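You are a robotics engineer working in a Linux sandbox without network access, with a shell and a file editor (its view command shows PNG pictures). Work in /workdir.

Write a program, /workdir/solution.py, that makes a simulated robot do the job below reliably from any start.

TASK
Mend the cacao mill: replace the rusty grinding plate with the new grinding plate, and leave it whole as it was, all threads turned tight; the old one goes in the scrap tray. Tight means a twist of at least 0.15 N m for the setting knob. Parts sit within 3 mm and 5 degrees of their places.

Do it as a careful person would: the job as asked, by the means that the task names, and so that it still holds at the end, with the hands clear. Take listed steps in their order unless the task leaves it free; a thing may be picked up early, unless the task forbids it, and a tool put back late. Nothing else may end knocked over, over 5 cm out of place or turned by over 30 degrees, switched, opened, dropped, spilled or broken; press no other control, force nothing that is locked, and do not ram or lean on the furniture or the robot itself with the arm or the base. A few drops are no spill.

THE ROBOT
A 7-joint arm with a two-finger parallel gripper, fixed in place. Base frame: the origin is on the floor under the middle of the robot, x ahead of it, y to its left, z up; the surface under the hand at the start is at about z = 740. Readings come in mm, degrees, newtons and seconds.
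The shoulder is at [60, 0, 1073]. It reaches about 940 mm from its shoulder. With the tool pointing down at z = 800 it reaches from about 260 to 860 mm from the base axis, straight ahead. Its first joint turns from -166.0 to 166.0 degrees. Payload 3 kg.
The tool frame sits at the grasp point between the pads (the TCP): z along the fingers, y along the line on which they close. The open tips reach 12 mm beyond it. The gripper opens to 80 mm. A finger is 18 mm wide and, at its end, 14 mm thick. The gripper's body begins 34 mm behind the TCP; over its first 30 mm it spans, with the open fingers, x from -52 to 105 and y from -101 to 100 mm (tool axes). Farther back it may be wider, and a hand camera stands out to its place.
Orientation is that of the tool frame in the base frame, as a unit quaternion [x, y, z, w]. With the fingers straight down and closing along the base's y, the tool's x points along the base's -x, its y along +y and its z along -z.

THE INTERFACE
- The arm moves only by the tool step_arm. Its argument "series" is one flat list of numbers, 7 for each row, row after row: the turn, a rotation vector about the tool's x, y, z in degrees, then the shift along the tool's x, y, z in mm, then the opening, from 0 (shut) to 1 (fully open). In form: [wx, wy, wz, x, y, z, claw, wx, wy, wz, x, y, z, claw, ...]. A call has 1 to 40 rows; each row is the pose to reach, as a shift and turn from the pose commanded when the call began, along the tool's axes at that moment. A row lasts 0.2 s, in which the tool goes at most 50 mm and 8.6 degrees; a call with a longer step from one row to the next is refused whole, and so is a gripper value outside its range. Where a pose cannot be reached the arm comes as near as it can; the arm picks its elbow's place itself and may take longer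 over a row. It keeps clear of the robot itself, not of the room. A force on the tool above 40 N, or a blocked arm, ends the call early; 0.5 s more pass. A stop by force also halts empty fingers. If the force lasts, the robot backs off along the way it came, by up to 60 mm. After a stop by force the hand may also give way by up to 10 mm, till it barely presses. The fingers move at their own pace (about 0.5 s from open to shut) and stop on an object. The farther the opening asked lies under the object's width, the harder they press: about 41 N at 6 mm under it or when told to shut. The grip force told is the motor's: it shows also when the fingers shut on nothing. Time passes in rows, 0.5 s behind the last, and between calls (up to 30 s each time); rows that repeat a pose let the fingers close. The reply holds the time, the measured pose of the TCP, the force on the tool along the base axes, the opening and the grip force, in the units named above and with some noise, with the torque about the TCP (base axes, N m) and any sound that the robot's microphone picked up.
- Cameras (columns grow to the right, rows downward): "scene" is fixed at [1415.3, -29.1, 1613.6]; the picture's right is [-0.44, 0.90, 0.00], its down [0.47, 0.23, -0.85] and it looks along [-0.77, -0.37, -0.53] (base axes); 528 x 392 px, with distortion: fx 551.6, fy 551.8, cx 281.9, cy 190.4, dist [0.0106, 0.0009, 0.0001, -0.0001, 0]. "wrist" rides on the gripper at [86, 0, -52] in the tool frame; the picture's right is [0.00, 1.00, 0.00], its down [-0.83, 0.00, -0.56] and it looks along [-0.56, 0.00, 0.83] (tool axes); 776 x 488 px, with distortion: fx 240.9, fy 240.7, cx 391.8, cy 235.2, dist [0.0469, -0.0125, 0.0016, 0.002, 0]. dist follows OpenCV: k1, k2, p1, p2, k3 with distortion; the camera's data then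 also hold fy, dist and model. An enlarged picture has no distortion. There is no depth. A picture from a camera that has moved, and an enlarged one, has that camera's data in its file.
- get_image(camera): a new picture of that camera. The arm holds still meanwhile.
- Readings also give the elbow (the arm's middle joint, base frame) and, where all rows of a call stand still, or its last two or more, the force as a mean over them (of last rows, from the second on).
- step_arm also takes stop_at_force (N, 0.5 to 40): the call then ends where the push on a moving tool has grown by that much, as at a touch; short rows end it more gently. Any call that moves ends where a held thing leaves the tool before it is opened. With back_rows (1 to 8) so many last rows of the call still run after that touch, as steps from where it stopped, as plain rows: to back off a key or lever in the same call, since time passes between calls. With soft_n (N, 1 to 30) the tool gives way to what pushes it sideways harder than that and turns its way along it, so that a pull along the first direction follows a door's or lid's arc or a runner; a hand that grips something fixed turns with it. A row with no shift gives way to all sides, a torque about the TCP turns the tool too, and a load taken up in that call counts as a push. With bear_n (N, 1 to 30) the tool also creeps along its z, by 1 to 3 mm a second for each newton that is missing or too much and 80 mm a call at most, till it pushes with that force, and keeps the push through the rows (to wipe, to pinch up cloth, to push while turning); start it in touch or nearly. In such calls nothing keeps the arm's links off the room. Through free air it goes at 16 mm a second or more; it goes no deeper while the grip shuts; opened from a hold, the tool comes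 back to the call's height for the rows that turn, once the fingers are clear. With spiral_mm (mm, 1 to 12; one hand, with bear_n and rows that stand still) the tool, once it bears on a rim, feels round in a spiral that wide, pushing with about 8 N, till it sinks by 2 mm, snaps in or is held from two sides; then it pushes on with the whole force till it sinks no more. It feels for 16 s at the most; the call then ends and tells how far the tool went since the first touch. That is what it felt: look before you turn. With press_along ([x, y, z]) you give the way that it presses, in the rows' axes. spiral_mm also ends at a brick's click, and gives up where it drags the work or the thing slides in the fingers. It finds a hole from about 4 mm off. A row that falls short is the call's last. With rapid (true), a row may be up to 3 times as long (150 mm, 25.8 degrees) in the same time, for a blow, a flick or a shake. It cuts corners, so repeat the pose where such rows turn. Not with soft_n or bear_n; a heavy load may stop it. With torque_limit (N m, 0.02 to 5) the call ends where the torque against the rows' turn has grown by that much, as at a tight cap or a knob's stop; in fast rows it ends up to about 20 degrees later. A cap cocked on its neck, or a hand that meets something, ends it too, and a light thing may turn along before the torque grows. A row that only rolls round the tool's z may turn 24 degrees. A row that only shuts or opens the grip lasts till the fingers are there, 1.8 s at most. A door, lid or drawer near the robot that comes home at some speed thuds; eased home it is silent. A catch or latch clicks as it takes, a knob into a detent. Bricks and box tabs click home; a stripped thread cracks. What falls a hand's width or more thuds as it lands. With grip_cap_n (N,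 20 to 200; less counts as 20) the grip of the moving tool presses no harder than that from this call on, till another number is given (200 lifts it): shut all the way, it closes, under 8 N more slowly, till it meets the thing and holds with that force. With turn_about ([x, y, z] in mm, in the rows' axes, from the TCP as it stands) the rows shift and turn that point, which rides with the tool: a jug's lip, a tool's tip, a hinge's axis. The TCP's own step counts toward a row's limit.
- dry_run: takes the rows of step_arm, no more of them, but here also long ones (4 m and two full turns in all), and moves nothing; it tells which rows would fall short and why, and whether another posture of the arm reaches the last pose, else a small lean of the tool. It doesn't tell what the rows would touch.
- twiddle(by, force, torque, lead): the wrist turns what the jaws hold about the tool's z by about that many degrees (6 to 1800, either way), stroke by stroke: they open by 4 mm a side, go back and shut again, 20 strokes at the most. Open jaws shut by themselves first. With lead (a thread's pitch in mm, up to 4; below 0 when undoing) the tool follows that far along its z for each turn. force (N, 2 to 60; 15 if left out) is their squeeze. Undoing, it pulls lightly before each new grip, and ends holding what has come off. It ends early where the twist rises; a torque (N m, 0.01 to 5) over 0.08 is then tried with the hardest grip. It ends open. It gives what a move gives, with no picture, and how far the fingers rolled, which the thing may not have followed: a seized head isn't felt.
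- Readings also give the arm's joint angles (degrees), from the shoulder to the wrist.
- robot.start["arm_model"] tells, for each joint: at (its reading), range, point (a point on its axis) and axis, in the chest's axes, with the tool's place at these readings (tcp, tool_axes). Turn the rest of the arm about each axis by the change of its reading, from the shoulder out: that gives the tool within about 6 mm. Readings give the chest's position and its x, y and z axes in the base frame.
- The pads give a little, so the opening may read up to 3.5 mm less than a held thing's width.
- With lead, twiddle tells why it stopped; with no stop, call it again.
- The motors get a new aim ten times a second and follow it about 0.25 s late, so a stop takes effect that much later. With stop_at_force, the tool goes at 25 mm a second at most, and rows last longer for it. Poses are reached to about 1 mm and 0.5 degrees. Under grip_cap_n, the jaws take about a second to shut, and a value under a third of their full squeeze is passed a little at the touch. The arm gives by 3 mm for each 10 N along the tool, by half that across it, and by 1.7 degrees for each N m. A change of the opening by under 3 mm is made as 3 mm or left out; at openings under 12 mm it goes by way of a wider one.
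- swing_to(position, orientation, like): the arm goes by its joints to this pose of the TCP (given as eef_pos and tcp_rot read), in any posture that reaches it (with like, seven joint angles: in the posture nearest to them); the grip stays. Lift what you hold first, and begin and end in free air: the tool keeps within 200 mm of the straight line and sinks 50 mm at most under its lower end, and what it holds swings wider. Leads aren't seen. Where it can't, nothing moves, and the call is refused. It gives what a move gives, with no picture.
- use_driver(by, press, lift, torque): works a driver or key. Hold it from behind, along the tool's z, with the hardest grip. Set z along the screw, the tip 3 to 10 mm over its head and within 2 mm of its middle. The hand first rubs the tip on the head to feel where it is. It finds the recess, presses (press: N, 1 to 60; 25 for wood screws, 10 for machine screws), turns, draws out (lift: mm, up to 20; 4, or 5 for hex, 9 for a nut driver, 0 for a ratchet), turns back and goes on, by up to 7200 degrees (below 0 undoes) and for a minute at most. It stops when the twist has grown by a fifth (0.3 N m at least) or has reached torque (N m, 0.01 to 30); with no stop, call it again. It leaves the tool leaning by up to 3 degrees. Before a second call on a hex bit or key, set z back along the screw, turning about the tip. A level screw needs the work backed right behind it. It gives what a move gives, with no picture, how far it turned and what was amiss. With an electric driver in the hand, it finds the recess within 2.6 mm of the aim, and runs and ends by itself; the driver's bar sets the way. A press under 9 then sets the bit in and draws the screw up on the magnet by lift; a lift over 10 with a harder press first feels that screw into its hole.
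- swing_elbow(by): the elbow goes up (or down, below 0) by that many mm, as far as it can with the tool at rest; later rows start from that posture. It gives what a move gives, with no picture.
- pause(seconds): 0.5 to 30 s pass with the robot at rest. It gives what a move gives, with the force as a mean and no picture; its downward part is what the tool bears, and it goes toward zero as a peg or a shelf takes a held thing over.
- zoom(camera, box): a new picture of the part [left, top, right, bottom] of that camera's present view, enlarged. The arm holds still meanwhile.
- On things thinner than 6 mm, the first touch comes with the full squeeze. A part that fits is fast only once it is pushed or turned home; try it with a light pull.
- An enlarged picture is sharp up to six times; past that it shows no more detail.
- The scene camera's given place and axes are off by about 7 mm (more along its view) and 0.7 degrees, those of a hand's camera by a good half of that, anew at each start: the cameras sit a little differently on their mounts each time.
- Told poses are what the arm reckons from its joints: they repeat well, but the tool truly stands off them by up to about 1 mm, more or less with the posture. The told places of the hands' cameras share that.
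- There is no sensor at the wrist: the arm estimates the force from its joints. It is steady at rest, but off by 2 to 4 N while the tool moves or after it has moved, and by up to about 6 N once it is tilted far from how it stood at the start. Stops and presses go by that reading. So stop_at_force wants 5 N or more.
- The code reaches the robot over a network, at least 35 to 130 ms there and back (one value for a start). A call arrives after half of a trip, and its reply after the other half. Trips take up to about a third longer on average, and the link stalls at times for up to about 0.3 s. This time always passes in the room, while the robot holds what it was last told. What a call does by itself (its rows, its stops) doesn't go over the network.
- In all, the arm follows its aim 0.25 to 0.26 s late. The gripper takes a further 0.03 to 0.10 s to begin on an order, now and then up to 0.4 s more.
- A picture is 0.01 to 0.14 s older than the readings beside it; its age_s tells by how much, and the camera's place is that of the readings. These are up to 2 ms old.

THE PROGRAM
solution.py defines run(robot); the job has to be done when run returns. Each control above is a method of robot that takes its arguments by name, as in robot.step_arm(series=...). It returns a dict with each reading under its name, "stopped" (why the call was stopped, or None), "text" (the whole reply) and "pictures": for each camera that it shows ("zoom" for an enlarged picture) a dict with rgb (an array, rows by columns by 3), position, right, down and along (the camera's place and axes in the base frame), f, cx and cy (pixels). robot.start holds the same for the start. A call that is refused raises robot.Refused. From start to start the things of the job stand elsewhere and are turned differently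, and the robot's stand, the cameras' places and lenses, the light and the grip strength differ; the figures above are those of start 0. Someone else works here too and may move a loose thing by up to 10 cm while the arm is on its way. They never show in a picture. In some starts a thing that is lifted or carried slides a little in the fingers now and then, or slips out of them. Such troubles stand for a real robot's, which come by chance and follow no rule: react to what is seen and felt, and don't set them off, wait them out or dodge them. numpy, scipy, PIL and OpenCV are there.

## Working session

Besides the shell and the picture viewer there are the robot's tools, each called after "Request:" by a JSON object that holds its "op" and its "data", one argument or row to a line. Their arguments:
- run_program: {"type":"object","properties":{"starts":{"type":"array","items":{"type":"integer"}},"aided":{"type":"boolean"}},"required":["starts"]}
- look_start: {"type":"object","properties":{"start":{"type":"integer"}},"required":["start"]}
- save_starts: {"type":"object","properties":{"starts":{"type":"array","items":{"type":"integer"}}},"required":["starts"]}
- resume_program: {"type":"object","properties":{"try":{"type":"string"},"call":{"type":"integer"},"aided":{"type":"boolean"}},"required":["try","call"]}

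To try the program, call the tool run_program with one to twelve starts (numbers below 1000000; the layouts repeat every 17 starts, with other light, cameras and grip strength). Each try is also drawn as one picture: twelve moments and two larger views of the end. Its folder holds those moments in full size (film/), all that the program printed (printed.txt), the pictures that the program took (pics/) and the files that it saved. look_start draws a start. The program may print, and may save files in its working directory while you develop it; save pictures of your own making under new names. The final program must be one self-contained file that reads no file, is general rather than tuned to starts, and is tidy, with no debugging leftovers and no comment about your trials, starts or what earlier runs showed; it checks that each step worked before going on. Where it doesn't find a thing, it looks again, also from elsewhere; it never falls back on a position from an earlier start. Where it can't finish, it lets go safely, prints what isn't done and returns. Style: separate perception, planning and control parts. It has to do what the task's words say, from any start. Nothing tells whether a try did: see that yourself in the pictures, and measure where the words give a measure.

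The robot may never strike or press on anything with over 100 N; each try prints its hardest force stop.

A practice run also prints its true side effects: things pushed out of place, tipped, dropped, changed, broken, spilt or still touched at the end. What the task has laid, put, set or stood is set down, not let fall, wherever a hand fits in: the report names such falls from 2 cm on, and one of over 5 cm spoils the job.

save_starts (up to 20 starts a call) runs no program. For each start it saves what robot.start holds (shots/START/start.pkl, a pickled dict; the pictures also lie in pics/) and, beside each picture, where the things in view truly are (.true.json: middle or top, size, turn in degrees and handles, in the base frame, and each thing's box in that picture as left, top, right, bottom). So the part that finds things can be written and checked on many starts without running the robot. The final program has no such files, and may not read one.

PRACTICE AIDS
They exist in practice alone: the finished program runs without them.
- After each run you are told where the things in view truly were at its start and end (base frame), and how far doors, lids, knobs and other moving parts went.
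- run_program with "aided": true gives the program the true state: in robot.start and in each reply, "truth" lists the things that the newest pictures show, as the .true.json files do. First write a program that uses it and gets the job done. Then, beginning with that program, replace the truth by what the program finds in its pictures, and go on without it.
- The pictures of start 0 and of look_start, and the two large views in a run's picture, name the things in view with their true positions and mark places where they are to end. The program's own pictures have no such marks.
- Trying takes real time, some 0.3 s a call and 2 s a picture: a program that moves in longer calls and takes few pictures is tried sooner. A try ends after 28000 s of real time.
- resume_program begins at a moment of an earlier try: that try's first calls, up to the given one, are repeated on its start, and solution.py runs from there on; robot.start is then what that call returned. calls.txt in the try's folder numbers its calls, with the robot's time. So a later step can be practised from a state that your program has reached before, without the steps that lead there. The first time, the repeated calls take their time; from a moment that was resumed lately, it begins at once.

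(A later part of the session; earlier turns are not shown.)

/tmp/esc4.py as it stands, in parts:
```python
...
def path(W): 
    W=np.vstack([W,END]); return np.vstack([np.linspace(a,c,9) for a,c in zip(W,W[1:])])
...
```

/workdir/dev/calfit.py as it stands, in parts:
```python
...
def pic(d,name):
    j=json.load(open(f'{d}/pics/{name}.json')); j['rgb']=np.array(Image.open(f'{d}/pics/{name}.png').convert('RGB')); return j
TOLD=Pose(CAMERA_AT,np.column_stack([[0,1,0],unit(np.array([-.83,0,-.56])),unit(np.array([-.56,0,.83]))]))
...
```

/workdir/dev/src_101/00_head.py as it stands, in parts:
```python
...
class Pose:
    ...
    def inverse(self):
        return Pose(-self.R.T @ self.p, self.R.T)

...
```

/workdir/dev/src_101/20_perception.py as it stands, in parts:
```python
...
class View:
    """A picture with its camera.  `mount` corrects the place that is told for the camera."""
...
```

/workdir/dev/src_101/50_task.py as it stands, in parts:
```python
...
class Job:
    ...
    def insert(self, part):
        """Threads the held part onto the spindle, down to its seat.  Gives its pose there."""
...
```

Request:
{"op": "run_program", "data": {
  "starts": [698,699,700,701,702,703,704,705,706,707,708,709]
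}}

```text
start 698: the program ran to its end; ended at 958 s after 460 calls; force stops 0; side effects: none; picture: runs/101_start698/film.png
truly, at the start (base frame, mm): grinding plate middle [638.0, 185.0, 755.0], turned -44.0 degrees; mill runner middle [783.0, 95.0, 851.0], turned 90.0 degrees; copper hopper middle [783.0, 95.0, 850.0], turned 90.0 degrees; mill crank middle [783.0, 135.0, 898.0], turned 90.0 degrees; setting knob middle [783.0, 95.0, 905.0], turned 90.0 degrees; rusty grinding plate middle [783.0, 95.0, 806.0], turned 90.0 degrees; scrap top [823.0, 375.0, 756.0], turned 90.0 degrees; leaflet middle [469.0, 210.0, 873.0], turned 91.0 degrees
truly, at the end (base frame, mm): grinding plate middle [782.0, 95.0, 806.0], turned 0.0 degrees; mill runner middle [783.0, 94.0, 851.0], turned 91.0 degrees; copper hopper middle [783.0, 94.0, 850.0], turned 91.0 degrees; mill crank middle [783.0, 133.0, 899.0], turned 89.0 degrees; setting knob middle [783.0, 95.0, 904.0], turned 81.0 degrees; rusty grinding plate middle [806.0, 375.0, 764.0], turned -160.0 degrees; scrap top [823.0, 375.0, 756.0], turned 90.0 degrees; cacao mill stand middle [783.0, 95.0, 830.0], turned 90.0 degrees; cacao mill work board middle [823.0, 95.0, 746.0], turned 90.0 degrees; leaflet middle [469.0, 210.0, 873.0], turned 91.0 degrees
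Done: find the mill, the tray and the new plate
Done: unscrew the setting knob
Done: take off the crank
Done: take off the runner and hopper
Setback: the rusty plate needs a new grip to reach the tray
Done: put the rusty plate in the scrap tray
Done: fit the new plate
Done: fit the runner and hopper
Done: fit the crank
Setback: the setting knob slipped out of the fingers
Done: screw the setting knob tight
Done: see that the rusty plate is still in the tray

start 699: the program ran to its end; ended at 944 s after 414 calls; force stops 0; side effects: none; picture: runs/101_start699/film.png
truly, at the start (base frame, mm): grinding plate middle [706.0, 236.0, 760.0], turned -25.0 degrees; mill runner middle [645.0, 369.0, 851.0], turned -45.0 degrees; copper hopper middle [645.0, 369.0, 850.0], turned -45.0 degrees; mill crank middle [673.0, 341.0, 898.0], turned -45.0 degrees; setting knob middle [645.0, 369.0, 905.0], turned -45.0 degrees; rusty grinding plate middle [645.0, 369.0, 806.0], turned -45.0 degrees; scrap top [815.0, 143.0, 756.0], turned -45.0 degrees
truly, at the end (base frame, mm): grinding plate middle [644.0, 368.0, 806.0], turned 45.0 degrees; mill runner middle [645.0, 368.0, 851.0], turned -43.0 degrees; copper hopper middle [644.0, 368.0, 850.0], turned -43.0 degrees; mill crank middle [673.0, 341.0, 899.0], turned -45.0 degrees; setting knob middle [645.0, 369.0, 904.0], turned 75.0 degrees; rusty grinding plate middle [802.0, 131.0, 764.0], turned -110.0 degrees; scrap top [815.0, 143.0, 756.0], turned -45.0 degrees; cacao mill stand middle [645.0, 369.0, 830.0], turned -45.0 degrees; cacao mill work board middle [617.0, 341.0, 746.0], turned -45.0 degrees; leaflet middle [861.0, 552.0, 873.0], turned -38.0 degrees
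Done: find the mill, the tray and the new plate
Done: unscrew the setting knob
Done: take off the crank
Done: take off the runner and hopper
Done: put the rusty plate in the scrap tray
Setback: the new plate slipped out of the fingers
Done: fit the new plate
Done: fit the runner and hopper
Done: fit the crank
Done: screw the setting knob tight
Done: see that the rusty plate is still in the tray

start 700: the program ran to its end; ended at 868 s after 380 calls; force stops 0; side effects: none; picture: runs/101_start700/film.png
truly, at the start (base frame, mm): grinding plate middle [693.0, 25.0, 760.0], turned 136.0 degrees; mill runner middle [793.0, 133.0, 851.0], turned -135.0 degrees; copper hopper middle [793.0, 133.0, 850.0], turned -135.0 degrees; mill crank middle [765.0, 105.0, 898.0], turned -135.0 degrees; setting knob middle [793.0, 133.0, 905.0], turned -135.0 degrees; rusty grinding plate middle [793.0, 133.0, 806.0], turned -135.0 degrees; scrap top [567.0, -37.0, 756.0], turned -135.0 degrees
truly, at the end (base frame, mm): grinding plate middle [794.0, 133.0, 806.0], turned 135.0 degrees; mill runner middle [793.0, 133.0, 851.0], turned -132.0 degrees; copper hopper middle [793.0, 133.0, 850.0], turned -132.0 degrees; mill crank middle [766.0, 105.0, 899.0], turned -134.0 degrees; setting knob middle [793.0, 133.0, 904.0], turned -101.0 degrees; rusty grinding plate middle [578.0, -23.0, 764.0], turned 170.0 degrees; scrap top [567.0, -37.0, 756.0], turned -135.0 degrees; cacao mill stand middle [793.0, 133.0, 830.0], turned -135.0 degrees; cacao mill work board middle [765.0, 161.0, 746.0], turned -135.0 degrees; leaflet middle [899.0, -109.0, 873.0], turned -136.0 degrees
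Done: find the mill, the tray and the new plate
Done: unscrew the setting knob
Done: take off the crank
Done: take off the runner and hopper
Done: put the rusty plate in the scrap tray
Done: fit the new plate
Done: fit the runner and hopper
Done: fit the crank
Done: screw the setting knob tight
Done: see that the rusty plate is still in the tray

start 701: the program ran to its end; ended at 832 s after 375 calls; force stops 0; side effects: none; picture: runs/101_start701/film.png
truly, at the start (base frame, mm): grinding plate middle [668.0, 47.0, 760.0], turned 168.0 degrees; mill runner middle [793.0, 133.0, 851.0], turned -135.0 degrees; copper hopper middle [793.0, 133.0, 850.0], turned -135.0 degrees; mill crank middle [765.0, 105.0, 898.0], turned -135.0 degrees; setting knob middle [793.0, 133.0, 905.0], turned -135.0 degrees; rusty grinding plate middle [793.0, 133.0, 806.0], turned -135.0 degrees; scrap top [726.0, -101.0, 756.0], turned 172.0 degrees
truly, at the end (base frame, mm): grinding plate middle [793.0, 132.0, 806.0], turned 135.0 degrees; mill runner middle [794.0, 133.0, 851.0], turned -133.0 degrees; copper hopper middle [793.0, 132.0, 850.0], turned -134.0 degrees; mill crank middle [766.0, 105.0, 899.0], turned -135.0 degrees; setting knob middle [793.0, 133.0, 904.0], turned 168.0 degrees; rusty grinding plate middle [729.0, -86.0, 764.0], turned -140.0 degrees; scrap top [726.0, -101.0, 756.0], turned 172.0 degrees; cacao mill stand middle [793.0, 133.0, 830.0], turned -135.0 degrees; cacao mill work board middle [765.0, 161.0, 746.0], turned -135.0 degrees; scrap tray middle [726.0, -101.0, 762.0], turned 172.0 degrees
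Done: find the mill, the tray and the new plate
Done: unscrew the setting knob
Done: take off the crank
Done: take off the runner and hopper
Done: put the rusty plate in the scrap tray
Done: fit the new plate
Done: fit the runner and hopper
Done: fit the crank
Done: screw the setting knob tight
Done: see that the rusty plate is still in the tray

start 702: the program ran to its end; ended at 1054 s after 487 calls; force stops 0; side effects: none; picture: runs/101_start702/film.png
truly, at the start (base frame, mm): grinding plate middle [650.0, 492.0, 758.0], turned 13.0 degrees; mill runner middle [517.0, 655.0, 851.0], turned -90.0 degrees; copper hopper middle [517.0, 655.0, 850.0], turned -90.0 degrees; mill crank middle [517.0, 615.0, 898.0], turned -90.0 degrees; setting knob middle [517.0, 655.0, 905.0], turned -90.0 degrees; rusty grinding plate middle [517.0, 655.0, 806.0], turned -90.0 degrees; scrap top [477.0, 375.0, 756.0], turned -90.0 degrees
truly, at the end (base frame, mm): grinding plate middle [517.0, 655.0, 806.0], turned 89.0 degrees; mill runner middle [517.0, 654.0, 851.0], turned -91.0 degrees; copper hopper middle [518.0, 654.0, 850.0], turned -91.0 degrees; mill crank middle [515.0, 615.0, 899.0], turned -93.0 degrees; setting knob middle [517.0, 654.0, 904.0], turned -145.0 degrees; rusty grinding plate middle [476.0, 392.0, 764.0], turned -170.0 degrees; scrap top [477.0, 375.0, 756.0], turned -90.0 degrees; cacao mill stand middle [517.0, 654.0, 830.0], turned -91.0 degrees; cacao mill work board middle [477.0, 655.0, 746.0], turned -90.0 degrees; scrap tray middle [477.0, 375.0, 762.0], turned -90.0 degrees
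Done: find the mill, the tray and the new plate
Done: unscrew the setting knob
Done: take off the crank
Done: take off the runner and hopper
Done: put the rusty plate in the scrap tray
Done: fit the new plate
Done: fit the runner and hopper
Setback: the crank needs a new grip
Setback: the crank needs a new grip
Done: fit the crank
Done: screw the setting knob tight
Done: see that the rusty plate is still in the tray

start 703: the program ran to its end; ended at 822 s after 356 calls; force stops 0; side effects: none; picture: runs/101_start703/film.png
truly, at the start (base frame, mm): grinding plate middle [462.0, 527.0, 760.0], turned -168.0 degrees; mill runner middle [699.0, 409.0, 851.0], turned 135.0 degrees; copper hopper middle [699.0, 409.0, 850.0], turned 135.0 degrees; mill crank middle [670.0, 437.0, 898.0], turned 135.0 degrees; setting knob middle [699.0, 409.0, 905.0], turned 135.0 degrees; rusty grinding plate middle [699.0, 409.0, 806.0], turned 135.0 degrees; scrap top [529.0, 635.0, 756.0], turned 135.0 degrees; leaflet middle [479.0, 147.0, 873.0], turned 143.0 degrees
truly, at the end (base frame, mm): grinding plate middle [699.0, 409.0, 806.0], turned 135.0 degrees; mill runner middle [699.0, 408.0, 851.0], turned 136.0 degrees; copper hopper middle [698.0, 408.0, 850.0], turned 136.0 degrees; mill crank middle [671.0, 436.0, 899.0], turned 134.0 degrees; setting knob middle [699.0, 409.0, 904.0], turned -61.0 degrees; rusty grinding plate middle [518.0, 647.0, 764.0], turned 160.0 degrees; scrap top [529.0, 635.0, 756.0], turned 135.0 degrees; cacao mill stand middle [699.0, 409.0, 830.0], turned 135.0 degrees; cacao mill work board middle [727.0, 437.0, 746.0], turned 135.0 degrees; leaflet middle [479.0, 147.0, 873.0], turned 143.0 degrees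; scrap tray middle [529.0, 635.0, 762.0], turned 135.0 degrees
Done: find the mill, the tray and the new plate
Done: unscrew the setting knob
Done: take off the crank
Done: take off the runner and hopper
Done: put the rusty plate in the scrap tray
Done: fit the new plate
Done: fit the runner and hopper
Done: fit the crank
Done: screw the setting knob tight
Done: see that the rusty plate is still in the tray

start 704: the program ran to its end; ended at 904 s after 392 calls; force stops 0; side effects: none; picture: runs/101_start704/film.png
truly, at the start (base frame, mm): grinding plate middle [738.0, 449.0, 760.0], turned -161.0 degrees; mill runner middle [503.0, 581.0, 851.0], turned -45.0 degrees; copper hopper middle [503.0, 581.0, 850.0], turned -45.0 degrees; mill crank middle [532.0, 553.0, 898.0], turned -45.0 degrees; setting knob middle [503.0, 581.0, 905.0], turned -45.0 degrees; rusty grinding plate middle [503.0, 581.0, 806.0], turned -45.0 degrees; scrap top [673.0, 355.0, 756.0], turned -45.0 degrees
truly, at the end (base frame, mm): grinding plate middle [504.0, 581.0, 806.0], turned 135.0 degrees; mill runner middle [504.0, 581.0, 851.0], turned -43.0 degrees; copper hopper middle [503.0, 581.0, 850.0], turned -43.0 degrees; mill crank middle [531.0, 553.0, 899.0], turned -45.0 degrees; setting knob middle [503.0, 581.0, 904.0], turned -135.0 degrees; rusty grinding plate middle [662.0, 365.0, 764.0], turned -50.0 degrees; scrap top [673.0, 355.0, 756.0], turned -45.0 degrees; cacao mill stand middle [503.0, 581.0, 830.0], turned -45.0 degrees; cacao mill work board middle [475.0, 553.0, 746.0], turned -45.0 degrees; scrap tray middle [673.0, 355.0, 762.0], turned -45.0 degrees
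Done: find the mill, the tray and the new plate
Done: unscrew the setting knob
Done: take off the crank
Done: take off the runner and hopper
Done: put the rusty plate in the scrap tray
Done: fit the new plate
Done: fit the runner and hopper
Done: fit the crank
Done: screw the setting knob tight
Done: see that the rusty plate is still in the tray

start 705: the program ran to its end; ended at 786 s after 358 calls; force stops 0; side effects: none; picture: runs/101_start705/film.png
truly, at the start (base frame, mm): grinding plate middle [370.0, 575.0, 760.0], turned 169.0 degrees; mill runner middle [150.0, 652.0, 851.0], turned -45.0 degrees; copper hopper middle [150.0, 652.0, 850.0], turned -45.0 degrees; mill crank middle [178.0, 624.0, 898.0], turned -45.0 degrees; setting knob middle [150.0, 652.0, 905.0], turned -45.0 degrees; rusty grinding plate middle [150.0, 652.0, 806.0], turned -45.0 degrees; scrap top [320.0, 426.0, 756.0], turned -45.0 degrees
truly, at the end (base frame, mm): grinding plate middle [150.0, 651.0, 806.0], turned -135.0 degrees; mill runner middle [150.0, 651.0, 851.0], turned -44.0 degrees; copper hopper middle [150.0, 651.0, 850.0], turned -44.0 degrees; mill crank middle [177.0, 623.0, 899.0], turned -46.0 degrees; setting knob middle [150.0, 652.0, 904.0], turned 120.0 degrees; rusty grinding plate middle [308.0, 437.0, 764.0], turned -50.0 degrees; scrap top [320.0, 426.0, 756.0], turned -45.0 degrees; cacao mill stand middle [150.0, 652.0, 830.0], turned -45.0 degrees; cacao mill work board middle [121.0, 624.0, 746.0], turned -45.0 degrees; scrap tray middle [320.0, 426.0, 762.0], turned -45.0 degrees
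Done: find the mill, the tray and the new plate
Done: unscrew the setting knob
Done: take off the crank
Done: take off the runner and hopper
Done: put the rusty plate in the scrap tray
Done: fit the new plate
Done: fit the runner and hopper
Done: fit the crank
Done: screw the setting knob tight
Done: see that the rusty plate is still in the tray

start 706: the program ran to its end; ended at 906 s after 391 calls; force stops 0; side effects: none; picture: runs/101_start706/film.png
truly, at the start (base frame, mm): grinding plate middle [687.0, -93.0, 760.0], turned 46.0 degrees; mill runner middle [793.0, 133.0, 851.0], turned -135.0 degrees; copper hopper middle [793.0, 133.0, 850.0], turned -135.0 degrees; mill crank middle [765.0, 105.0, 898.0], turned -135.0 degrees; setting knob middle [793.0, 133.0, 905.0], turned -135.0 degrees; rusty grinding plate middle [793.0, 133.0, 806.0], turned -135.0 degrees; scrap top [567.0, -37.0, 756.0], turned -135.0 degrees
truly, at the end (base frame, mm): grinding plate middle [794.0, 133.0, 806.0], turned 45.0 degrees; mill runner middle [793.0, 133.0, 851.0], turned -133.0 degrees; copper hopper middle [793.0, 132.0, 850.0], turned -131.0 degrees; mill crank middle [765.0, 105.0, 899.0], turned -135.0 degrees; setting knob middle [793.0, 133.0, 904.0], turned 166.0 degrees; rusty grinding plate middle [579.0, -26.0, 764.0], turned 170.0 degrees; scrap top [567.0, -37.0, 756.0], turned -135.0 degrees; cacao mill stand middle [793.0, 133.0, 830.0], turned -135.0 degrees; cacao mill work board middle [765.0, 161.0, 746.0], turned -135.0 degrees; leaflet middle [998.0, -9.0, 873.0], turned -137.0 degrees
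Done: find the mill, the tray and the new plate
Done: unscrew the setting knob
Done: take off the crank
Done: take off the runner and hopper
Done: put the rusty plate in the scrap tray
Done: fit the new plate
Done: fit the runner and hopper
Done: fit the crank
Done: screw the setting knob tight
Done: see that the rusty plate is still in the tray

start 707: the program ran to its end; ended at 832 s after 367 calls; force stops 0; side effects: none; picture: runs/101_start707/film.png
truly, at the start (base frame, mm): grinding plate middle [650.0, 174.0, 760.0], turned 161.0 degrees; mill runner middle [717.0, 305.0, 851.0], turned -90.0 degrees; copper hopper middle [717.0, 305.0, 850.0], turned -90.0 degrees; mill crank middle [717.0, 265.0, 898.0], turned -90.0 degrees; setting knob middle [717.0, 305.0, 905.0], turned -90.0 degrees; rusty grinding plate middle [717.0, 305.0, 806.0], turned -90.0 degrees; scrap top [764.0, 140.0, 756.0], turned 86.0 degrees
truly, at the end (base frame, mm): grinding plate middle [717.0, 304.0, 806.0], turned -179.0 degrees; mill runner middle [717.0, 305.0, 851.0], turned -89.0 degrees; copper hopper middle [716.0, 305.0, 850.0], turned -89.0 degrees; mill crank middle [716.0, 266.0, 899.0], turned -91.0 degrees; setting knob middle [717.0, 305.0, 904.0], turned 81.0 degrees; rusty grinding plate middle [764.0, 124.0, 764.0], turned 70.0 degrees; scrap top [764.0, 140.0, 756.0], turned 86.0 degrees; cacao mill stand middle [717.0, 305.0, 830.0], turned -90.0 degrees; cacao mill work board middle [677.0, 305.0, 746.0], turned -90.0 degrees; scrap tray middle [764.0, 140.0, 762.0], turned 86.0 degrees
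Done: find the mill, the tray and the new plate
Done: unscrew the setting knob
Done: take off the crank
Done: take off the runner and hopper
Done: put the rusty plate in the scrap tray
Done: fit the new plate
Done: fit the runner and hopper
Done: fit the crank
Done: screw the setting knob tight
Done: see that the rusty plate is still in the tray

start 708: the program ran to its end; ended at 851 s after 386 calls; force stops 0; side effects: none; picture: runs/101_start708/film.png
truly, at the start (base frame, mm): grinding plate middle [469.0, -568.0, 760.0], turned -136.0 degrees; mill runner middle [705.0, -467.0, 851.0], turned -180.0 degrees; copper hopper middle [705.0, -467.0, 850.0], turned -180.0 degrees; mill crank middle [665.0, -467.0, 898.0], turned -180.0 degrees; setting knob middle [705.0, -467.0, 905.0], turned -180.0 degrees; rusty grinding plate middle [705.0, -467.0, 806.0], turned -180.0 degrees; scrap top [425.0, -427.0, 756.0], turned -180.0 degrees; folded teal t-shirt middle [132.0, -413.0, 771.0], turned -179.0 degrees; folded white t-shirt middle [135.0, -411.0, 750.0], turned 179.0 degrees; yellow t-shirt middle [149.0, -660.0, 768.0], its own corners (two of the hem, then the upper outer ends) [[167.0, -597.0, 742.0], [80.0, -626.0, 742.0], [53.0, -656.0, 741.0], [232.0, -616.0, 741.0]], the middle of its top edge [128.0, -760.0, 742.0], 20% lying open
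truly, at the end (base frame, mm): grinding plate middle [706.0, -467.0, 806.0], turned -90.0 degrees; mill runner middle [706.0, -466.0, 851.0], turned -179.0 degrees; copper hopper middle [707.0, -466.0, 850.0], turned -179.0 degrees; mill crank middle [667.0, -466.0, 899.0], turned 179.0 degrees; setting knob middle [705.0, -467.0, 904.0], turned 61.0 degrees; rusty grinding plate middle [441.0, -427.0, 764.0], turned 100.0 degrees; scrap top [425.0, -427.0, 756.0], turned -180.0 degrees; cacao mill stand middle [705.0, -467.0, 830.0], turned -180.0 degrees; cacao mill work board middle [705.0, -427.0, 746.0], turned -180.0 degrees; scrap tray middle [425.0, -427.0, 762.0], turned -180.0 degrees
Done: find the mill, the tray and the new plate
Done: unscrew the setting knob
Done: take off the crank
Done: take off the runner and hopper
Done: put the rusty plate in the scrap tray
Done: fit the new plate
Done: fit the runner and hopper
Done: fit the crank
Done: screw the setting knob tight
Done: see that the rusty plate is still in the tray

start 709: the program ran to its end; ended at 999 s after 469 calls; force stops 0; side effects: none; picture: runs/101_start709/film.png
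truly, at the start (base frame, mm): grinding plate middle [136.0, 629.0, 760.0], turned 111.0 degrees; mill runner middle [8.0, 723.0, 851.0], turned -45.0 degrees; copper hopper middle [8.0, 723.0, 850.0], turned -45.0 degrees; mill crank middle [37.0, 694.0, 898.0], turned -45.0 degrees; setting knob middle [8.0, 723.0, 905.0], turned -45.0 degrees; rusty grinding plate middle [8.0, 723.0, 806.0], turned -45.0 degrees; scrap top [178.0, 496.0, 756.0], turned -45.0 degrees; folded teal t-shirt middle [375.0, 279.0, 771.0], turned -44.0 degrees; folded white t-shirt middle [372.0, 280.0, 750.0], turned -46.0 degrees; scrap tray middle [178.0, 496.0, 762.0], turned -45.0 degrees; yellow t-shirt middle [538.0, 466.0, 768.0], its own corners (two of the hem, then the upper outer ends) [[481.0, 434.0, 742.0], [563.0, 393.0, 742.0], [603.0, 395.0, 741.0], [449.0, 493.0, 741.0]], the middle of its top edge [623.0, 522.0, 742.0], 20% lying open
truly, at the end (base frame, mm): grinding plate middle [9.0, 723.0, 806.0], turned 135.0 degrees; mill runner middle [9.0, 723.0, 851.0], turned -44.0 degrees; copper hopper middle [9.0, 723.0, 850.0], turned -44.0 degrees; mill crank middle [36.0, 696.0, 899.0], turned -46.0 degrees; setting knob middle [8.0, 723.0, 904.0], turned -111.0 degrees; rusty grinding plate middle [190.0, 507.0, 764.0], turned -20.0 degrees; scrap top [178.0, 496.0, 756.0], turned -45.0 degrees; cacao mill stand middle [8.0, 723.0, 830.0], turned -45.0 degrees; cacao mill work board middle [-20.0, 694.0, 746.0], turned -45.0 degrees
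Done: find the mill, the tray and the new plate
Done: unscrew the setting knob
Done: take off the crank
Done: take off the runner and hopper
Done: put the rusty plate in the scrap tray
Setback: the new plate slipped out of the fingers
Done: fit the new plate
Done: fit the runner and hopper
Done: fit the crank
Done: screw the setting knob tight
Done: see that the rusty plate is still in the tray
```

View /workdir/runs/101_start702/film.png

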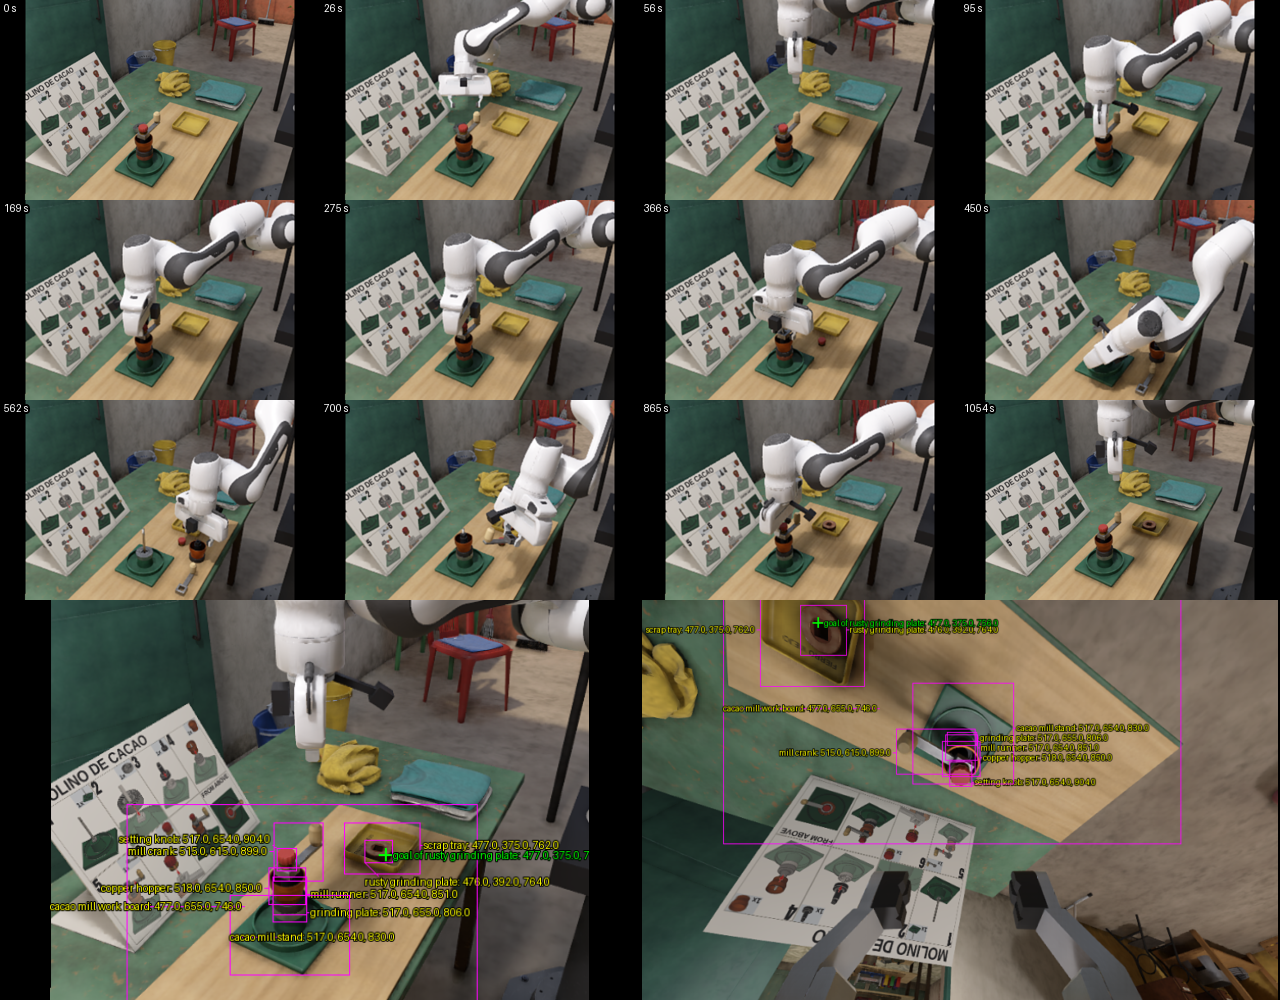

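Request:
{"op": "run_program", "data": {
  "starts": [710,711,712,713,714,715,716,717,718,719,720,721]
}}

```text
start 710: the program ran to its end; ended at 850 s after 362 calls; force stops 0; side effects: none; picture: runs/102_start710/film.png
truly, at the start (base frame, mm): grinding plate middle [438.0, -428.0, 760.0], turned -122.0 degrees; mill runner middle [605.0, -467.0, 851.0], turned -180.0 degrees; copper hopper middle [605.0, -467.0, 850.0], turned 180.0 degrees; mill crank middle [565.0, -467.0, 898.0], turned 180.0 degrees; setting knob middle [605.0, -467.0, 905.0], turned -180.0 degrees; rusty grinding plate middle [605.0, -467.0, 806.0], turned 180.0 degrees; scrap top [415.0, -580.0, 756.0], turned -151.0 degrees; folded teal t-shirt middle [32.0, -413.0, 771.0], turned -179.0 degrees; folded white t-shirt middle [35.0, -411.0, 750.0], turned 179.0 degrees
truly, at the end (base frame, mm): grinding plate middle [604.0, -466.0, 806.0], turned -90.0 degrees; mill runner middle [605.0, -467.0, 851.0], turned -178.0 degrees; copper hopper middle [605.0, -466.0, 850.0], turned -178.0 degrees; mill crank middle [566.0, -467.0, 899.0], turned -180.0 degrees; setting knob middle [605.0, -467.0, 904.0], turned 129.0 degrees; rusty grinding plate middle [401.0, -587.0, 764.0], turned -10.0 degrees; scrap top [415.0, -580.0, 756.0], turned -151.0 degrees; cacao mill stand middle [605.0, -467.0, 830.0], turned 180.0 degrees; cacao mill work board middle [605.0, -427.0, 746.0], turned -180.0 degrees; scrap tray middle [415.0, -580.0, 762.0], turned -151.0 degrees
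Done: find the mill, the tray and the new plate
Done: unscrew the setting knob
Done: take off the crank
Done: take off the runner and hopper
Done: put the rusty plate in the scrap tray
Done: fit the new plate
Done: fit the runner and hopper
Done: fit the crank
Done: screw the setting knob tight
Done: see that the rusty plate is still in the tray

start 711: the program ran to its end; ended at 886 s after 394 calls; force stops 0; side effects: none; picture: runs/102_start711/film.png
truly, at the start (base frame, mm): grinding plate middle [766.0, -83.0, 757.0], turned 50.0 degrees; mill runner middle [758.0, 98.0, 851.0], turned -135.0 degrees; copper hopper middle [758.0, 98.0, 850.0], turned -135.0 degrees; mill crank middle [730.0, 69.0, 898.0], turned -135.0 degrees; setting knob middle [758.0, 98.0, 905.0], turned -135.0 degrees; rusty grinding plate middle [758.0, 98.0, 806.0], turned -135.0 degrees; scrap top [532.0, -72.0, 756.0], turned -135.0 degrees; folded teal t-shirt middle [315.0, -269.0, 771.0], turned -134.0 degrees; folded white t-shirt middle [316.0, -266.0, 750.0], turned -136.0 degrees; scrap tray middle [532.0, -72.0, 762.0], turned -135.0 degrees; yellow t-shirt middle [501.0, -432.0, 768.0], its own corners (two of the hem, then the upper outer ends) [[470.0, -375.0, 742.0], [428.0, -457.0, 742.0], [431.0, -497.0, 741.0], [528.0, -343.0, 741.0]], the middle of its top edge [557.0, -517.0, 742.0], 20% lying open
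truly, at the end (base frame, mm): grinding plate middle [758.0, 98.0, 806.0], turned 45.0 degrees; mill runner middle [758.0, 98.0, 851.0], turned -133.0 degrees; copper hopper middle [758.0, 98.0, 850.0], turned -133.0 degrees; mill crank middle [730.0, 70.0, 899.0], turned -135.0 degrees; setting knob middle [758.0, 98.0, 904.0], turned 152.0 degrees; rusty grinding plate middle [532.0, -71.0, 764.0], turned -180.0 degrees; scrap top [532.0, -72.0, 756.0], turned -135.0 degrees; cacao mill stand middle [758.0, 98.0, 830.0], turned -135.0 degrees; cacao mill work board middle [730.0, 126.0, 746.0], turned -135.0 degrees; scrap tray middle [532.0, -72.0, 762.0], turned -135.0 degrees; leaflet middle [884.0, -184.0, 873.0], turned -131.0 degrees
Done: find the mill, the tray and the new plate
Done: unscrew the setting knob
Done: take off the crank
Done: take off the runner and hopper
Done: put the rusty plate in the scrap tray
Done: fit the new plate
Done: fit the runner and hopper
Done: fit the crank
Done: screw the setting knob tight
Done: see that the rusty plate is still in the tray

start 712: the program ran to its end; ended at 876 s after 398 calls; force stops 0; side effects: none; picture: runs/102_start712/film.png
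truly, at the start (base frame, mm): grinding plate middle [570.0, -486.0, 760.0], turned 84.0 degrees; mill runner middle [705.0, -467.0, 851.0], turned 180.0 degrees; copper hopper middle [705.0, -467.0, 850.0], turned -180.0 degrees; mill crank middle [665.0, -467.0, 898.0], turned 180.0 degrees; setting knob middle [705.0, -467.0, 905.0], turned -180.0 degrees; rusty grinding plate middle [705.0, -467.0, 806.0], turned 180.0 degrees; scrap top [425.0, -427.0, 756.0], turned -180.0 degrees; folded teal t-shirt middle [132.0, -413.0, 771.0], turned -179.0 degrees; folded white t-shirt middle [135.0, -411.0, 750.0], turned 179.0 degrees
truly, at the end (base frame, mm): grinding plate middle [705.0, -466.0, 806.0], turned 90.0 degrees; mill runner middle [704.0, -466.0, 851.0], turned -178.0 degrees; copper hopper middle [705.0, -466.0, 850.0], turned -178.0 degrees; mill crank middle [665.0, -466.0, 899.0], turned 180.0 degrees; setting knob middle [705.0, -467.0, 904.0], turned 150.0 degrees; rusty grinding plate middle [440.0, -425.0, 764.0], turned 100.0 degrees; scrap top [425.0, -427.0, 756.0], turned 180.0 degrees; cacao mill stand middle [705.0, -467.0, 830.0], turned -180.0 degrees; cacao mill work board middle [705.0, -427.0, 746.0], turned 180.0 degrees; leaflet middle [651.0, -744.0, 873.0], turned 175.0 degrees; scrap tray middle [425.0, -427.0, 762.0], turned 180.0 degrees
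Done: find the mill, the tray and the new plate
Setback: the setting knob slipped out of the fingers
Done: unscrew the setting knob
Done: take off the crank
Done: take off the runner and hopper
Done: put the rusty plate in the scrap tray
Done: fit the new plate
Done: fit the runner and hopper
Done: fit the crank
Done: screw the setting knob tight
Done: see that the rusty plate is still in the tray

start 713: the program ran to its end; ended at 850 s after 372 calls; force stops 0; side effects: none; picture: runs/102_start713/film.png
truly, at the start (base frame, mm): grinding plate middle [783.0, -74.0, 760.0], turned -179.0 degrees; mill runner middle [829.0, 98.0, 851.0], turned -135.0 degrees; copper hopper middle [829.0, 98.0, 850.0], turned -135.0 degrees; mill crank middle [800.0, 69.0, 898.0], turned -135.0 degrees; setting knob middle [829.0, 98.0, 905.0], turned -135.0 degrees; rusty grinding plate middle [829.0, 98.0, 806.0], turned -135.0 degrees; scrap top [602.0, -72.0, 756.0], turned -135.0 degrees
truly, at the end (base frame, mm): grinding plate middle [828.0, 98.0, 806.0], turned -136.0 degrees; mill runner middle [828.0, 97.0, 851.0], turned -134.0 degrees; copper hopper middle [829.0, 98.0, 850.0], turned -134.0 degrees; mill crank middle [801.0, 70.0, 899.0], turned -136.0 degrees; setting knob middle [829.0, 98.0, 904.0], turned 178.0 degrees; rusty grinding plate middle [614.0, -61.0, 764.0], turned 150.0 degrees; scrap top [602.0, -72.0, 756.0], turned -135.0 degrees; cacao mill stand middle [829.0, 98.0, 830.0], turned -135.0 degrees; cacao mill work board middle [800.0, 126.0, 746.0], turned -135.0 degrees; leaflet middle [977.0, -164.0, 873.0], turned -123.0 degrees; scrap tray middle [602.0, -72.0, 762.0], turned -135.0 degrees
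Done: find the mill, the tray and the new plate
Done: unscrew the setting knob
Done: take off the crank
Done: take off the runner and hopper
Done: put the rusty plate in the scrap tray
Done: fit the new plate
Done: fit the runner and hopper
Done: fit the crank
Done: screw the setting knob tight
Done: see that the rusty plate is still in the tray

start 714: the program ran to its end; ended at 831 s after 360 calls; force stops 0; side effects: none; picture: runs/102_start714/film.png
truly, at the start (base frame, mm): grinding plate middle [469.0, -557.0, 760.0], turned -30.0 degrees; mill runner middle [605.0, -467.0, 851.0], turned 180.0 degrees; copper hopper middle [605.0, -467.0, 850.0], turned 180.0 degrees; mill crank middle [565.0, -467.0, 898.0], turned 180.0 degrees; setting knob middle [605.0, -467.0, 905.0], turned -180.0 degrees; rusty grinding plate middle [605.0, -467.0, 806.0], turned 180.0 degrees; scrap top [325.0, -427.0, 756.0], turned -180.0 degrees; folded teal t-shirt middle [32.0, -413.0, 771.0], turned -179.0 degrees; folded white t-shirt middle [35.0, -411.0, 750.0], turned 179.0 degrees
truly, at the end (base frame, mm): grinding plate middle [604.0, -466.0, 806.0], turned 0.0 degrees; mill runner middle [604.0, -466.0, 851.0], turned -178.0 degrees; copper hopper middle [604.0, -466.0, 850.0], turned -178.0 degrees; mill crank middle [565.0, -466.0, 899.0], turned 180.0 degrees; setting knob middle [605.0, -467.0, 904.0], turned 88.0 degrees; rusty grinding plate middle [340.0, -427.0, 764.0], turned 140.0 degrees; scrap top [325.0, -427.0, 756.0], turned 180.0 degrees; cacao mill stand middle [605.0, -467.0, 830.0], turned -180.0 degrees; cacao mill work board middle [605.0, -427.0, 746.0], turned 180.0 degrees
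Done: find the mill, the tray and the new plate
Done: unscrew the setting knob
Done: take off the crank
Done: take off the runner and hopper
Done: put the rusty plate in the scrap tray
Done: fit the new plate
Done: fit the runner and hopper
Done: fit the crank
Done: screw the setting knob tight
Done: see that the rusty plate is still in the tray

start 715: the program ran to its end; ended at 929 s after 418 calls; force stops 0; side effects: none; picture: runs/102_start715/film.png
truly, at the start (base frame, mm): grinding plate middle [638.0, 185.0, 755.0], turned -44.0 degrees; mill runner middle [783.0, 95.0, 851.0], turned 90.0 degrees; copper hopper middle [783.0, 95.0, 850.0], turned 90.0 degrees; mill crank middle [783.0, 135.0, 898.0], turned 90.0 degrees; setting knob middle [783.0, 95.0, 905.0], turned 90.0 degrees; rusty grinding plate middle [783.0, 95.0, 806.0], turned 90.0 degrees; scrap top [823.0, 375.0, 756.0], turned 90.0 degrees; leaflet middle [469.0, 210.0, 873.0], turned 91.0 degrees
truly, at the end (base frame, mm): grinding plate middle [783.0, 94.0, 806.0], turned 0.0 degrees; mill runner middle [782.0, 94.0, 851.0], turned 92.0 degrees; copper hopper middle [782.0, 94.0, 850.0], turned 92.0 degrees; mill crank middle [783.0, 133.0, 899.0], turned 90.0 degrees; setting knob middle [783.0, 95.0, 904.0], turned 81.0 degrees; rusty grinding plate middle [807.0, 374.0, 764.0], turned -160.0 degrees; scrap top [823.0, 375.0, 756.0], turned 90.0 degrees; cacao mill stand middle [783.0, 95.0, 830.0], turned 90.0 degrees; cacao mill work board middle [823.0, 95.0, 746.0], turned 90.0 degrees; leaflet middle [469.0, 210.0, 873.0], turned 91.0 degrees
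Done: find the mill, the tray and the new plate
Done: unscrew the setting knob
Done: take off the crank
Done: take off the runner and hopper
Setback: the rusty plate needs a new grip to reach the tray
Done: put the rusty plate in the scrap tray
Done: fit the new plate
Done: fit the runner and hopper
Done: fit the crank
Done: screw the setting knob tight
Done: see that the rusty plate is still in the tray

start 716: the program ran to its end; ended at 839 s after 353 calls; force stops 0; side effects: none; picture: runs/102_start716/film.png
truly, at the start (base frame, mm): grinding plate middle [706.0, 236.0, 760.0], turned -25.0 degrees; mill runner middle [645.0, 369.0, 851.0], turned -45.0 degrees; copper hopper middle [645.0, 369.0, 850.0], turned -45.0 degrees; mill crank middle [673.0, 341.0, 898.0], turned -45.0 degrees; setting knob middle [645.0, 369.0, 905.0], turned -45.0 degrees; rusty grinding plate middle [645.0, 369.0, 806.0], turned -45.0 degrees; scrap top [815.0, 143.0, 756.0], turned -45.0 degrees
truly, at the end (base frame, mm): grinding plate middle [644.0, 368.0, 806.0], turned 45.0 degrees; mill runner middle [645.0, 369.0, 851.0], turned -44.0 degrees; copper hopper middle [644.0, 369.0, 850.0], turned -44.0 degrees; mill crank middle [672.0, 341.0, 899.0], turned -46.0 degrees; setting knob middle [645.0, 369.0, 904.0], turned 76.0 degrees; rusty grinding plate middle [802.0, 130.0, 764.0], turned -110.0 degrees; scrap top [815.0, 143.0, 756.0], turned -45.0 degrees; cacao mill stand middle [645.0, 369.0, 830.0], turned -45.0 degrees; cacao mill work board middle [617.0, 341.0, 746.0], turned -45.0 degrees; leaflet middle [861.0, 552.0, 873.0], turned -38.0 degrees
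Done: find the mill, the tray and the new plate
Done: unscrew the setting knob
Done: take off the crank
Done: take off the runner and hopper
Done: put the rusty plate in the scrap tray
Done: fit the new plate
Done: fit the runner and hopper
Done: fit the crank
Done: screw the setting knob tight
Done: see that the rusty plate is still in the tray

start 717: the program ran to its end; ended at 912 s after 406 calls; force stops 0; side effects: none; picture: runs/102_start717/film.png
truly, at the start (base frame, mm): grinding plate middle [693.0, 25.0, 760.0], turned 136.0 degrees; mill runner middle [793.0, 133.0, 851.0], turned -135.0 degrees; copper hopper middle [793.0, 133.0, 850.0], turned -135.0 degrees; mill crank middle [765.0, 105.0, 898.0], turned -135.0 degrees; setting knob middle [793.0, 133.0, 905.0], turned -135.0 degrees; rusty grinding plate middle [793.0, 133.0, 806.0], turned -135.0 degrees; scrap top [567.0, -37.0, 756.0], turned -135.0 degrees; folded teal t-shirt middle [350.0, -234.0, 771.0], turned -134.0 degrees; folded white t-shirt middle [351.0, -230.0, 750.0], turned -136.0 degrees
truly, at the end (base frame, mm): grinding plate middle [793.0, 133.0, 806.0], turned 135.0 degrees; mill runner middle [793.0, 133.0, 851.0], turned -135.0 degrees; copper hopper middle [793.0, 133.0, 850.0], turned -135.0 degrees; mill crank middle [764.0, 106.0, 899.0], turned -137.0 degrees; setting knob middle [793.0, 133.0, 904.0], turned -101.0 degrees; rusty grinding plate middle [579.0, -26.0, 764.0], turned 160.0 degrees; scrap top [567.0, -37.0, 756.0], turned -135.0 degrees; cacao mill stand middle [793.0, 133.0, 830.0], turned -135.0 degrees; cacao mill work board middle [765.0, 161.0, 746.0], turned -135.0 degrees; leaflet middle [899.0, -109.0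, 873.0], turned -136.0 degrees; scrap tray middle [567.0, -37.0, 762.0], turned -135.0 degrees
Done: find the mill, the tray and the new plate
Done: unscrew the setting knob
Done: take off the crank
Done: take off the runner and hopper
Done: put the rusty plate in the scrap tray
Done: fit the new plate
Setback: the runner slipped out of the fingers
Done: fit the runner and hopper
Done: fit the crank
Done: screw the setting knob tight
Done: see that the rusty plate is still in the tray

start 718: the program ran to its end; ended at 845 s after 373 calls; force stops 0; side effects: none; picture: runs/102_start718/film.png
truly, at the start (base frame, mm): grinding plate middle [668.0, 47.0, 760.0], turned 168.0 degrees; mill runner middle [793.0, 133.0, 851.0], turned -135.0 degrees; copper hopper middle [793.0, 133.0, 850.0], turned -135.0 degrees; mill crank middle [765.0, 105.0, 898.0], turned -135.0 degrees; setting knob middle [793.0, 133.0, 905.0], turned -135.0 degrees; rusty grinding plate middle [793.0, 133.0, 806.0], turned -135.0 degrees; scrap top [726.0, -101.0, 756.0], turned 172.0 degrees; folded teal t-shirt middle [350.0, -234.0, 771.0], turned -134.0 degrees; folded white t-shirt middle [351.0, -230.0, 750.0], turned -136.0 degrees; yellow t-shirt middle [537.0, -397.0, 768.0], its own corners (two of the hem, then the upper outer ends) [[505.0, -339.0, 742.0], [464.0, -421.0, 742.0], [466.0, -462.0, 741.0], [564.0, -307.0, 741.0]], the middle of its top edge [592.0, -482.0, 742.0], 20% lying open
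truly, at the end (base frame, mm): grinding plate middle [794.0, 133.0, 806.0], turned 135.0 degrees; mill runner middle [793.0, 133.0, 851.0], turned -133.0 degrees; copper hopper middle [794.0, 134.0, 850.0], turned -133.0 degrees; mill crank middle [766.0, 106.0, 899.0], turned -135.0 degrees; setting knob middle [793.0, 133.0, 904.0], turned 165.0 degrees; rusty grinding plate middle [728.0, -86.0, 764.0], turned -140.0 degrees; scrap top [726.0, -101.0, 756.0], turned 172.0 degrees; cacao mill stand middle [793.0, 133.0, 830.0], turned -135.0 degrees; cacao mill work board middle [765.0, 161.0, 746.0], turned -135.0 degrees; scrap tray middle [726.0, -101.0, 762.0], turned 172.0 degrees
Done: find the mill, the tray and the new plate
Done: unscrew the setting knob
Done: take off the crank
Done: take off the runner and hopper
Done: put the rusty plate in the scrap tray
Done: fit the new plate
Done: fit the runner and hopper
Done: fit the crank
Done: screw the setting knob tight
Done: see that the rusty plate is still in the tray

start 719: the program ran to its end; ended at 1278 s after 613 calls; force stops 0; side effects: none; picture: runs/102_start719/film.png
truly, at the start (base frame, mm): grinding plate middle [650.0, 492.0, 758.0], turned 13.0 degrees; mill runner middle [517.0, 655.0, 851.0], turned -90.0 degrees; copper hopper middle [517.0, 655.0, 850.0], turned -90.0 degrees; mill crank middle [517.0, 615.0, 898.0], turned -90.0 degrees; setting knob middle [517.0, 655.0, 905.0], turned -90.0 degrees; rusty grinding plate middle [517.0, 655.0, 806.0], turned -90.0 degrees; scrap top [477.0, 375.0, 756.0], turned -90.0 degrees
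truly, at the end (base frame, mm): grinding plate middle [516.0, 656.0, 806.0], turned 91.0 degrees; mill runner middle [516.0, 656.0, 851.0], turned -89.0 degrees; copper hopper middle [517.0, 655.0, 850.0], turned -89.0 degrees; mill crank middle [516.0, 616.0, 899.0], turned -91.0 degrees; setting knob middle [517.0, 655.0, 904.0], turned 156.0 degrees; rusty grinding plate middle [478.0, 390.0, 764.0], turned -171.0 degrees; scrap top [477.0, 375.0, 756.0], turned -90.0 degrees; cacao mill stand middle [517.0, 655.0, 830.0], turned -90.0 degrees; cacao mill work board middle [477.0, 655.0, 746.0], turned -90.0 degrees; scrap tray middle [477.0, 375.0, 762.0], turned -90.0 degrees
Done: find the mill, the tray and the new plate
Done: unscrew the setting knob
Done: take off the crank
Done: take off the runner and hopper
Done: put the rusty plate in the scrap tray
Done: fit the new plate
Done: fit the runner and hopper
Setback: the crank needs a new grip
Setback: the crank slipped out of the fingers
Setback: the crank needs a new grip
Done: fit the crank
Done: screw the setting knob tight
Done: see that the rusty plate is still in the tray

start 720: the program ran to its end; ended at 814 s after 357 calls; force stops 0; side effects: none; picture: runs/102_start720/film.png
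truly, at the start (base frame, mm): grinding plate middle [462.0, 527.0, 760.0], turned -168.0 degrees; mill runner middle [699.0, 409.0, 851.0], turned 135.0 degrees; copper hopper middle [699.0, 409.0, 850.0], turned 135.0 degrees; mill crank middle [670.0, 437.0, 898.0], turned 135.0 degrees; setting knob middle [699.0, 409.0, 905.0], turned 135.0 degrees; rusty grinding plate middle [699.0, 409.0, 806.0], turned 135.0 degrees; scrap top [529.0, 635.0, 756.0], turned 135.0 degrees
truly, at the end (base frame, mm): grinding plate middle [699.0, 410.0, 806.0], turned -45.0 degrees; mill runner middle [698.0, 409.0, 851.0], turned 136.0 degrees; copper hopper middle [698.0, 409.0, 850.0], turned 136.0 degrees; mill crank middle [671.0, 437.0, 899.0], turned 134.0 degrees; setting knob middle [699.0, 409.0, 904.0], turned -57.0 degrees; rusty grinding plate middle [518.0, 647.0, 764.0], turned 160.0 degrees; scrap top [529.0, 635.0, 756.0], turned 135.0 degrees; cacao mill stand middle [699.0, 409.0, 830.0], turned 135.0 degrees; cacao mill work board middle [727.0, 437.0, 746.0], turned 135.0 degrees; leaflet middle [479.0, 147.0, 873.0], turned 143.0 degrees; scrap tray middle [529.0, 635.0, 762.0], turned 135.0 degrees
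Done: find the mill, the tray and the new plate
Done: unscrew the setting knob
Done: take off the crank
Done: take off the runner and hopper
Done: put the rusty plate in the scrap tray
Done: fit the new plate
Done: fit the runner and hopper
Done: fit the crank
Done: screw the setting knob tight
Done: see that the rusty plate is still in the tray

start 721: the program ran to its end; ended at 976 s after 407 calls; force stops 0; side effects: none; picture: runs/102_start721/film.png
truly, at the start (base frame, mm): grinding plate middle [738.0, 449.0, 760.0], turned -161.0 degrees; mill runner middle [503.0, 581.0, 851.0], turned -45.0 degrees; copper hopper middle [503.0, 581.0, 850.0], turned -45.0 degrees; mill crank middle [532.0, 553.0, 898.0], turned -45.0 degrees; setting knob middle [503.0, 581.0, 905.0], turned -45.0 degrees; rusty grinding plate middle [503.0, 581.0, 806.0], turned -45.0 degrees; scrap top [673.0, 355.0, 756.0], turned -45.0 degrees
truly, at the end (base frame, mm): grinding plate middle [503.0, 581.0, 806.0], turned 134.0 degrees; mill runner middle [504.0, 581.0, 851.0], turned -44.0 degrees; copper hopper middle [504.0, 581.0, 850.0], turned -44.0 degrees; mill crank middle [532.0, 553.0, 899.0], turned -46.0 degrees; setting knob middle [504.0, 581.0, 904.0], turned -124.0 degrees; rusty grinding plate middle [662.0, 366.0, 764.0], turned -70.0 degrees; scrap top [673.0, 355.0, 756.0], turned -45.0 degrees; cacao mill stand middle [504.0, 581.0, 830.0], turned -45.0 degrees; cacao mill work board middle [475.0, 553.0, 746.0], turned -45.0 degrees; scrap tray middle [673.0, 355.0, 762.0], turned -45.0 degrees
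Done: find the mill, the tray and the new plate
Done: unscrew the setting knob
Done: take off the crank
Done: take off the runner and hopper
Done: put the rusty plate in the scrap tray
Done: fit the new plate
Done: fit the runner and hopper
Done: fit the crank
Done: screw the setting knob tight
Done: see that the rusty plate is still in the tray
```

```bash
cd /workdir; grep -l "crank needs a new grip" runs/*/printed.txt | tr '\n' ' '; echo; for d in runs/0[89]*start{651,668,685,634} ; do [ -d $d ] && echo $d $(grep -c Setback $d/printed.txt); done; python - <<'E'
import glob,json,numpy as np,sys
sys.path.insert(0,'dev')
from calfit import *
for d in ('runs/101_start702',):
    fs=sorted(glob.glob(d+'/pics/*.json'))
    for f in fs:
        n=f.split('/')[-1][:-5]
        if 'true' in n or not 270<int(n[:3])<440: continue
        v=View(pic(d,n)); T=v.camera@TOLD.inverse()
        print(n,T.p.round(),np.round(T.hand_angles))
E
```

```text
runs/016_start22/printed.txt runs/061_start430/printed.txt runs/067_start606/printed.txt runs/101_start702/printed.txt runs/102_start719/printed.txt 
runs/087_start651 4
runs/088_start651 8
runs/089_start651 0
runs/090_start668 0
runs/091_start685 0
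runs/082_start634 0
runs/083_start634 0
runs/086_start634 1
runs/089_start634 1
271_zoom [439. 501. 926.] [-30.   0.   0.]
272_zoom [439. 500. 926.] [-30.   0.   0.]
278_zoom [375. 537. 817.] [73.  3.  0.]
284_zoom [377. 537. 852.] [73.  3.  0.]
285_zoom [377. 537. 852.] [73.  3.  0.]
287_zoom [376. 537. 875.] [90. 10. -0.]
291_zoom [375. 537. 830.] [90. 10. -0.]
300_zoom [376. 537. 875.] [89. 10. -0.]
302_zoom [516. 658. 998.] [91. 10. -0.]
303_zoom [516. 658. 998.] [91. 10. -0.]
311_zoom [517. 655. 998.] [91. 11.  0.]
312_zoom [517. 655. 998.] [91. 11.  0.]
313_zoom [517. 655. 998.] [91. 11.  0.]
316_zoom [356. 698. 822.] [90.  1. -0.]
320_zoom [356. 699. 766.] [90.  0.  0.]
328_zoom [356. 700. 823.] [90.  0.  0.]
330_wrist [356. 701. 822.] [90. -0. -0.]
331_zoom [356. 701. 822.] [90. -0. -0.]
337_zoom [356. 701. 823.] [90. -0.  0.]
342_zoom [355. 698. 822.] [90.  0. -0.]
350_zoom [356. 699. 766.] [90.  0. -0.]
355_zoom [356. 700. 823.] [90.  0. -0.]
357_zoom [517. 658. 935.] [91. -0.  0.]
358_zoom [516. 658. 936.] [91. -0.  0.]
359_wrist [516. 658. 936.] [91. -0.  0.]
360_zoom [516. 658. 936.] [91. -0.  0.]
364_wrist [345. 661. 945.] [-120.  -20.    0.]
365_zoom [345. 661. 945.] [-120.  -20.    0.]
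366_zoom [345. 661. 945.] [-120.  -20.    0.]
369_zoom [516. 658. 935.] [91. -0. -0.]
371_wrist [534. 517. 821.] [136.  -3.   0.]
372_zoom [534. 517. 821.] [136.  -3.   0.]
378_zoom [535. 517. 823.] [136.  -8.  -0.]
382_zoom [535. 517. 823.] [136.   0.  -0.]
391_zoom [535. 517. 767.] [136.   0.  -0.]
399_zoom [535. 517. 823.] [136.   0.   0.]
401_zoom [517. 657. 938.] [91.  1.  0.]
402_zoom [517. 657. 938.] [91.  1.  0.]
403_wrist [517. 657. 938.] [91.  1.  0.]
404_zoom [517. 657. 938.] [91.  1.  0.]
407_wrist [345. 661. 945.] [-120.  -20.   -0.]
408_zoom [345. 661. 945.] [-120.  -20.   -0.]
409_zoom [345. 661. 945.] [-120.  -20.   -0.]
412_zoom [517. 658. 937.] [91.  1. -0.]
423_zoom [515. 656. 936.] [91.  1. -0.]
425_zoom [455. 498. 819.] [85.  0. -0.]
433_zoom [455. 498. 775.] [85.  0. -0.]
439_zoom [454. 497. 820.] [85.  0. -0.]
```

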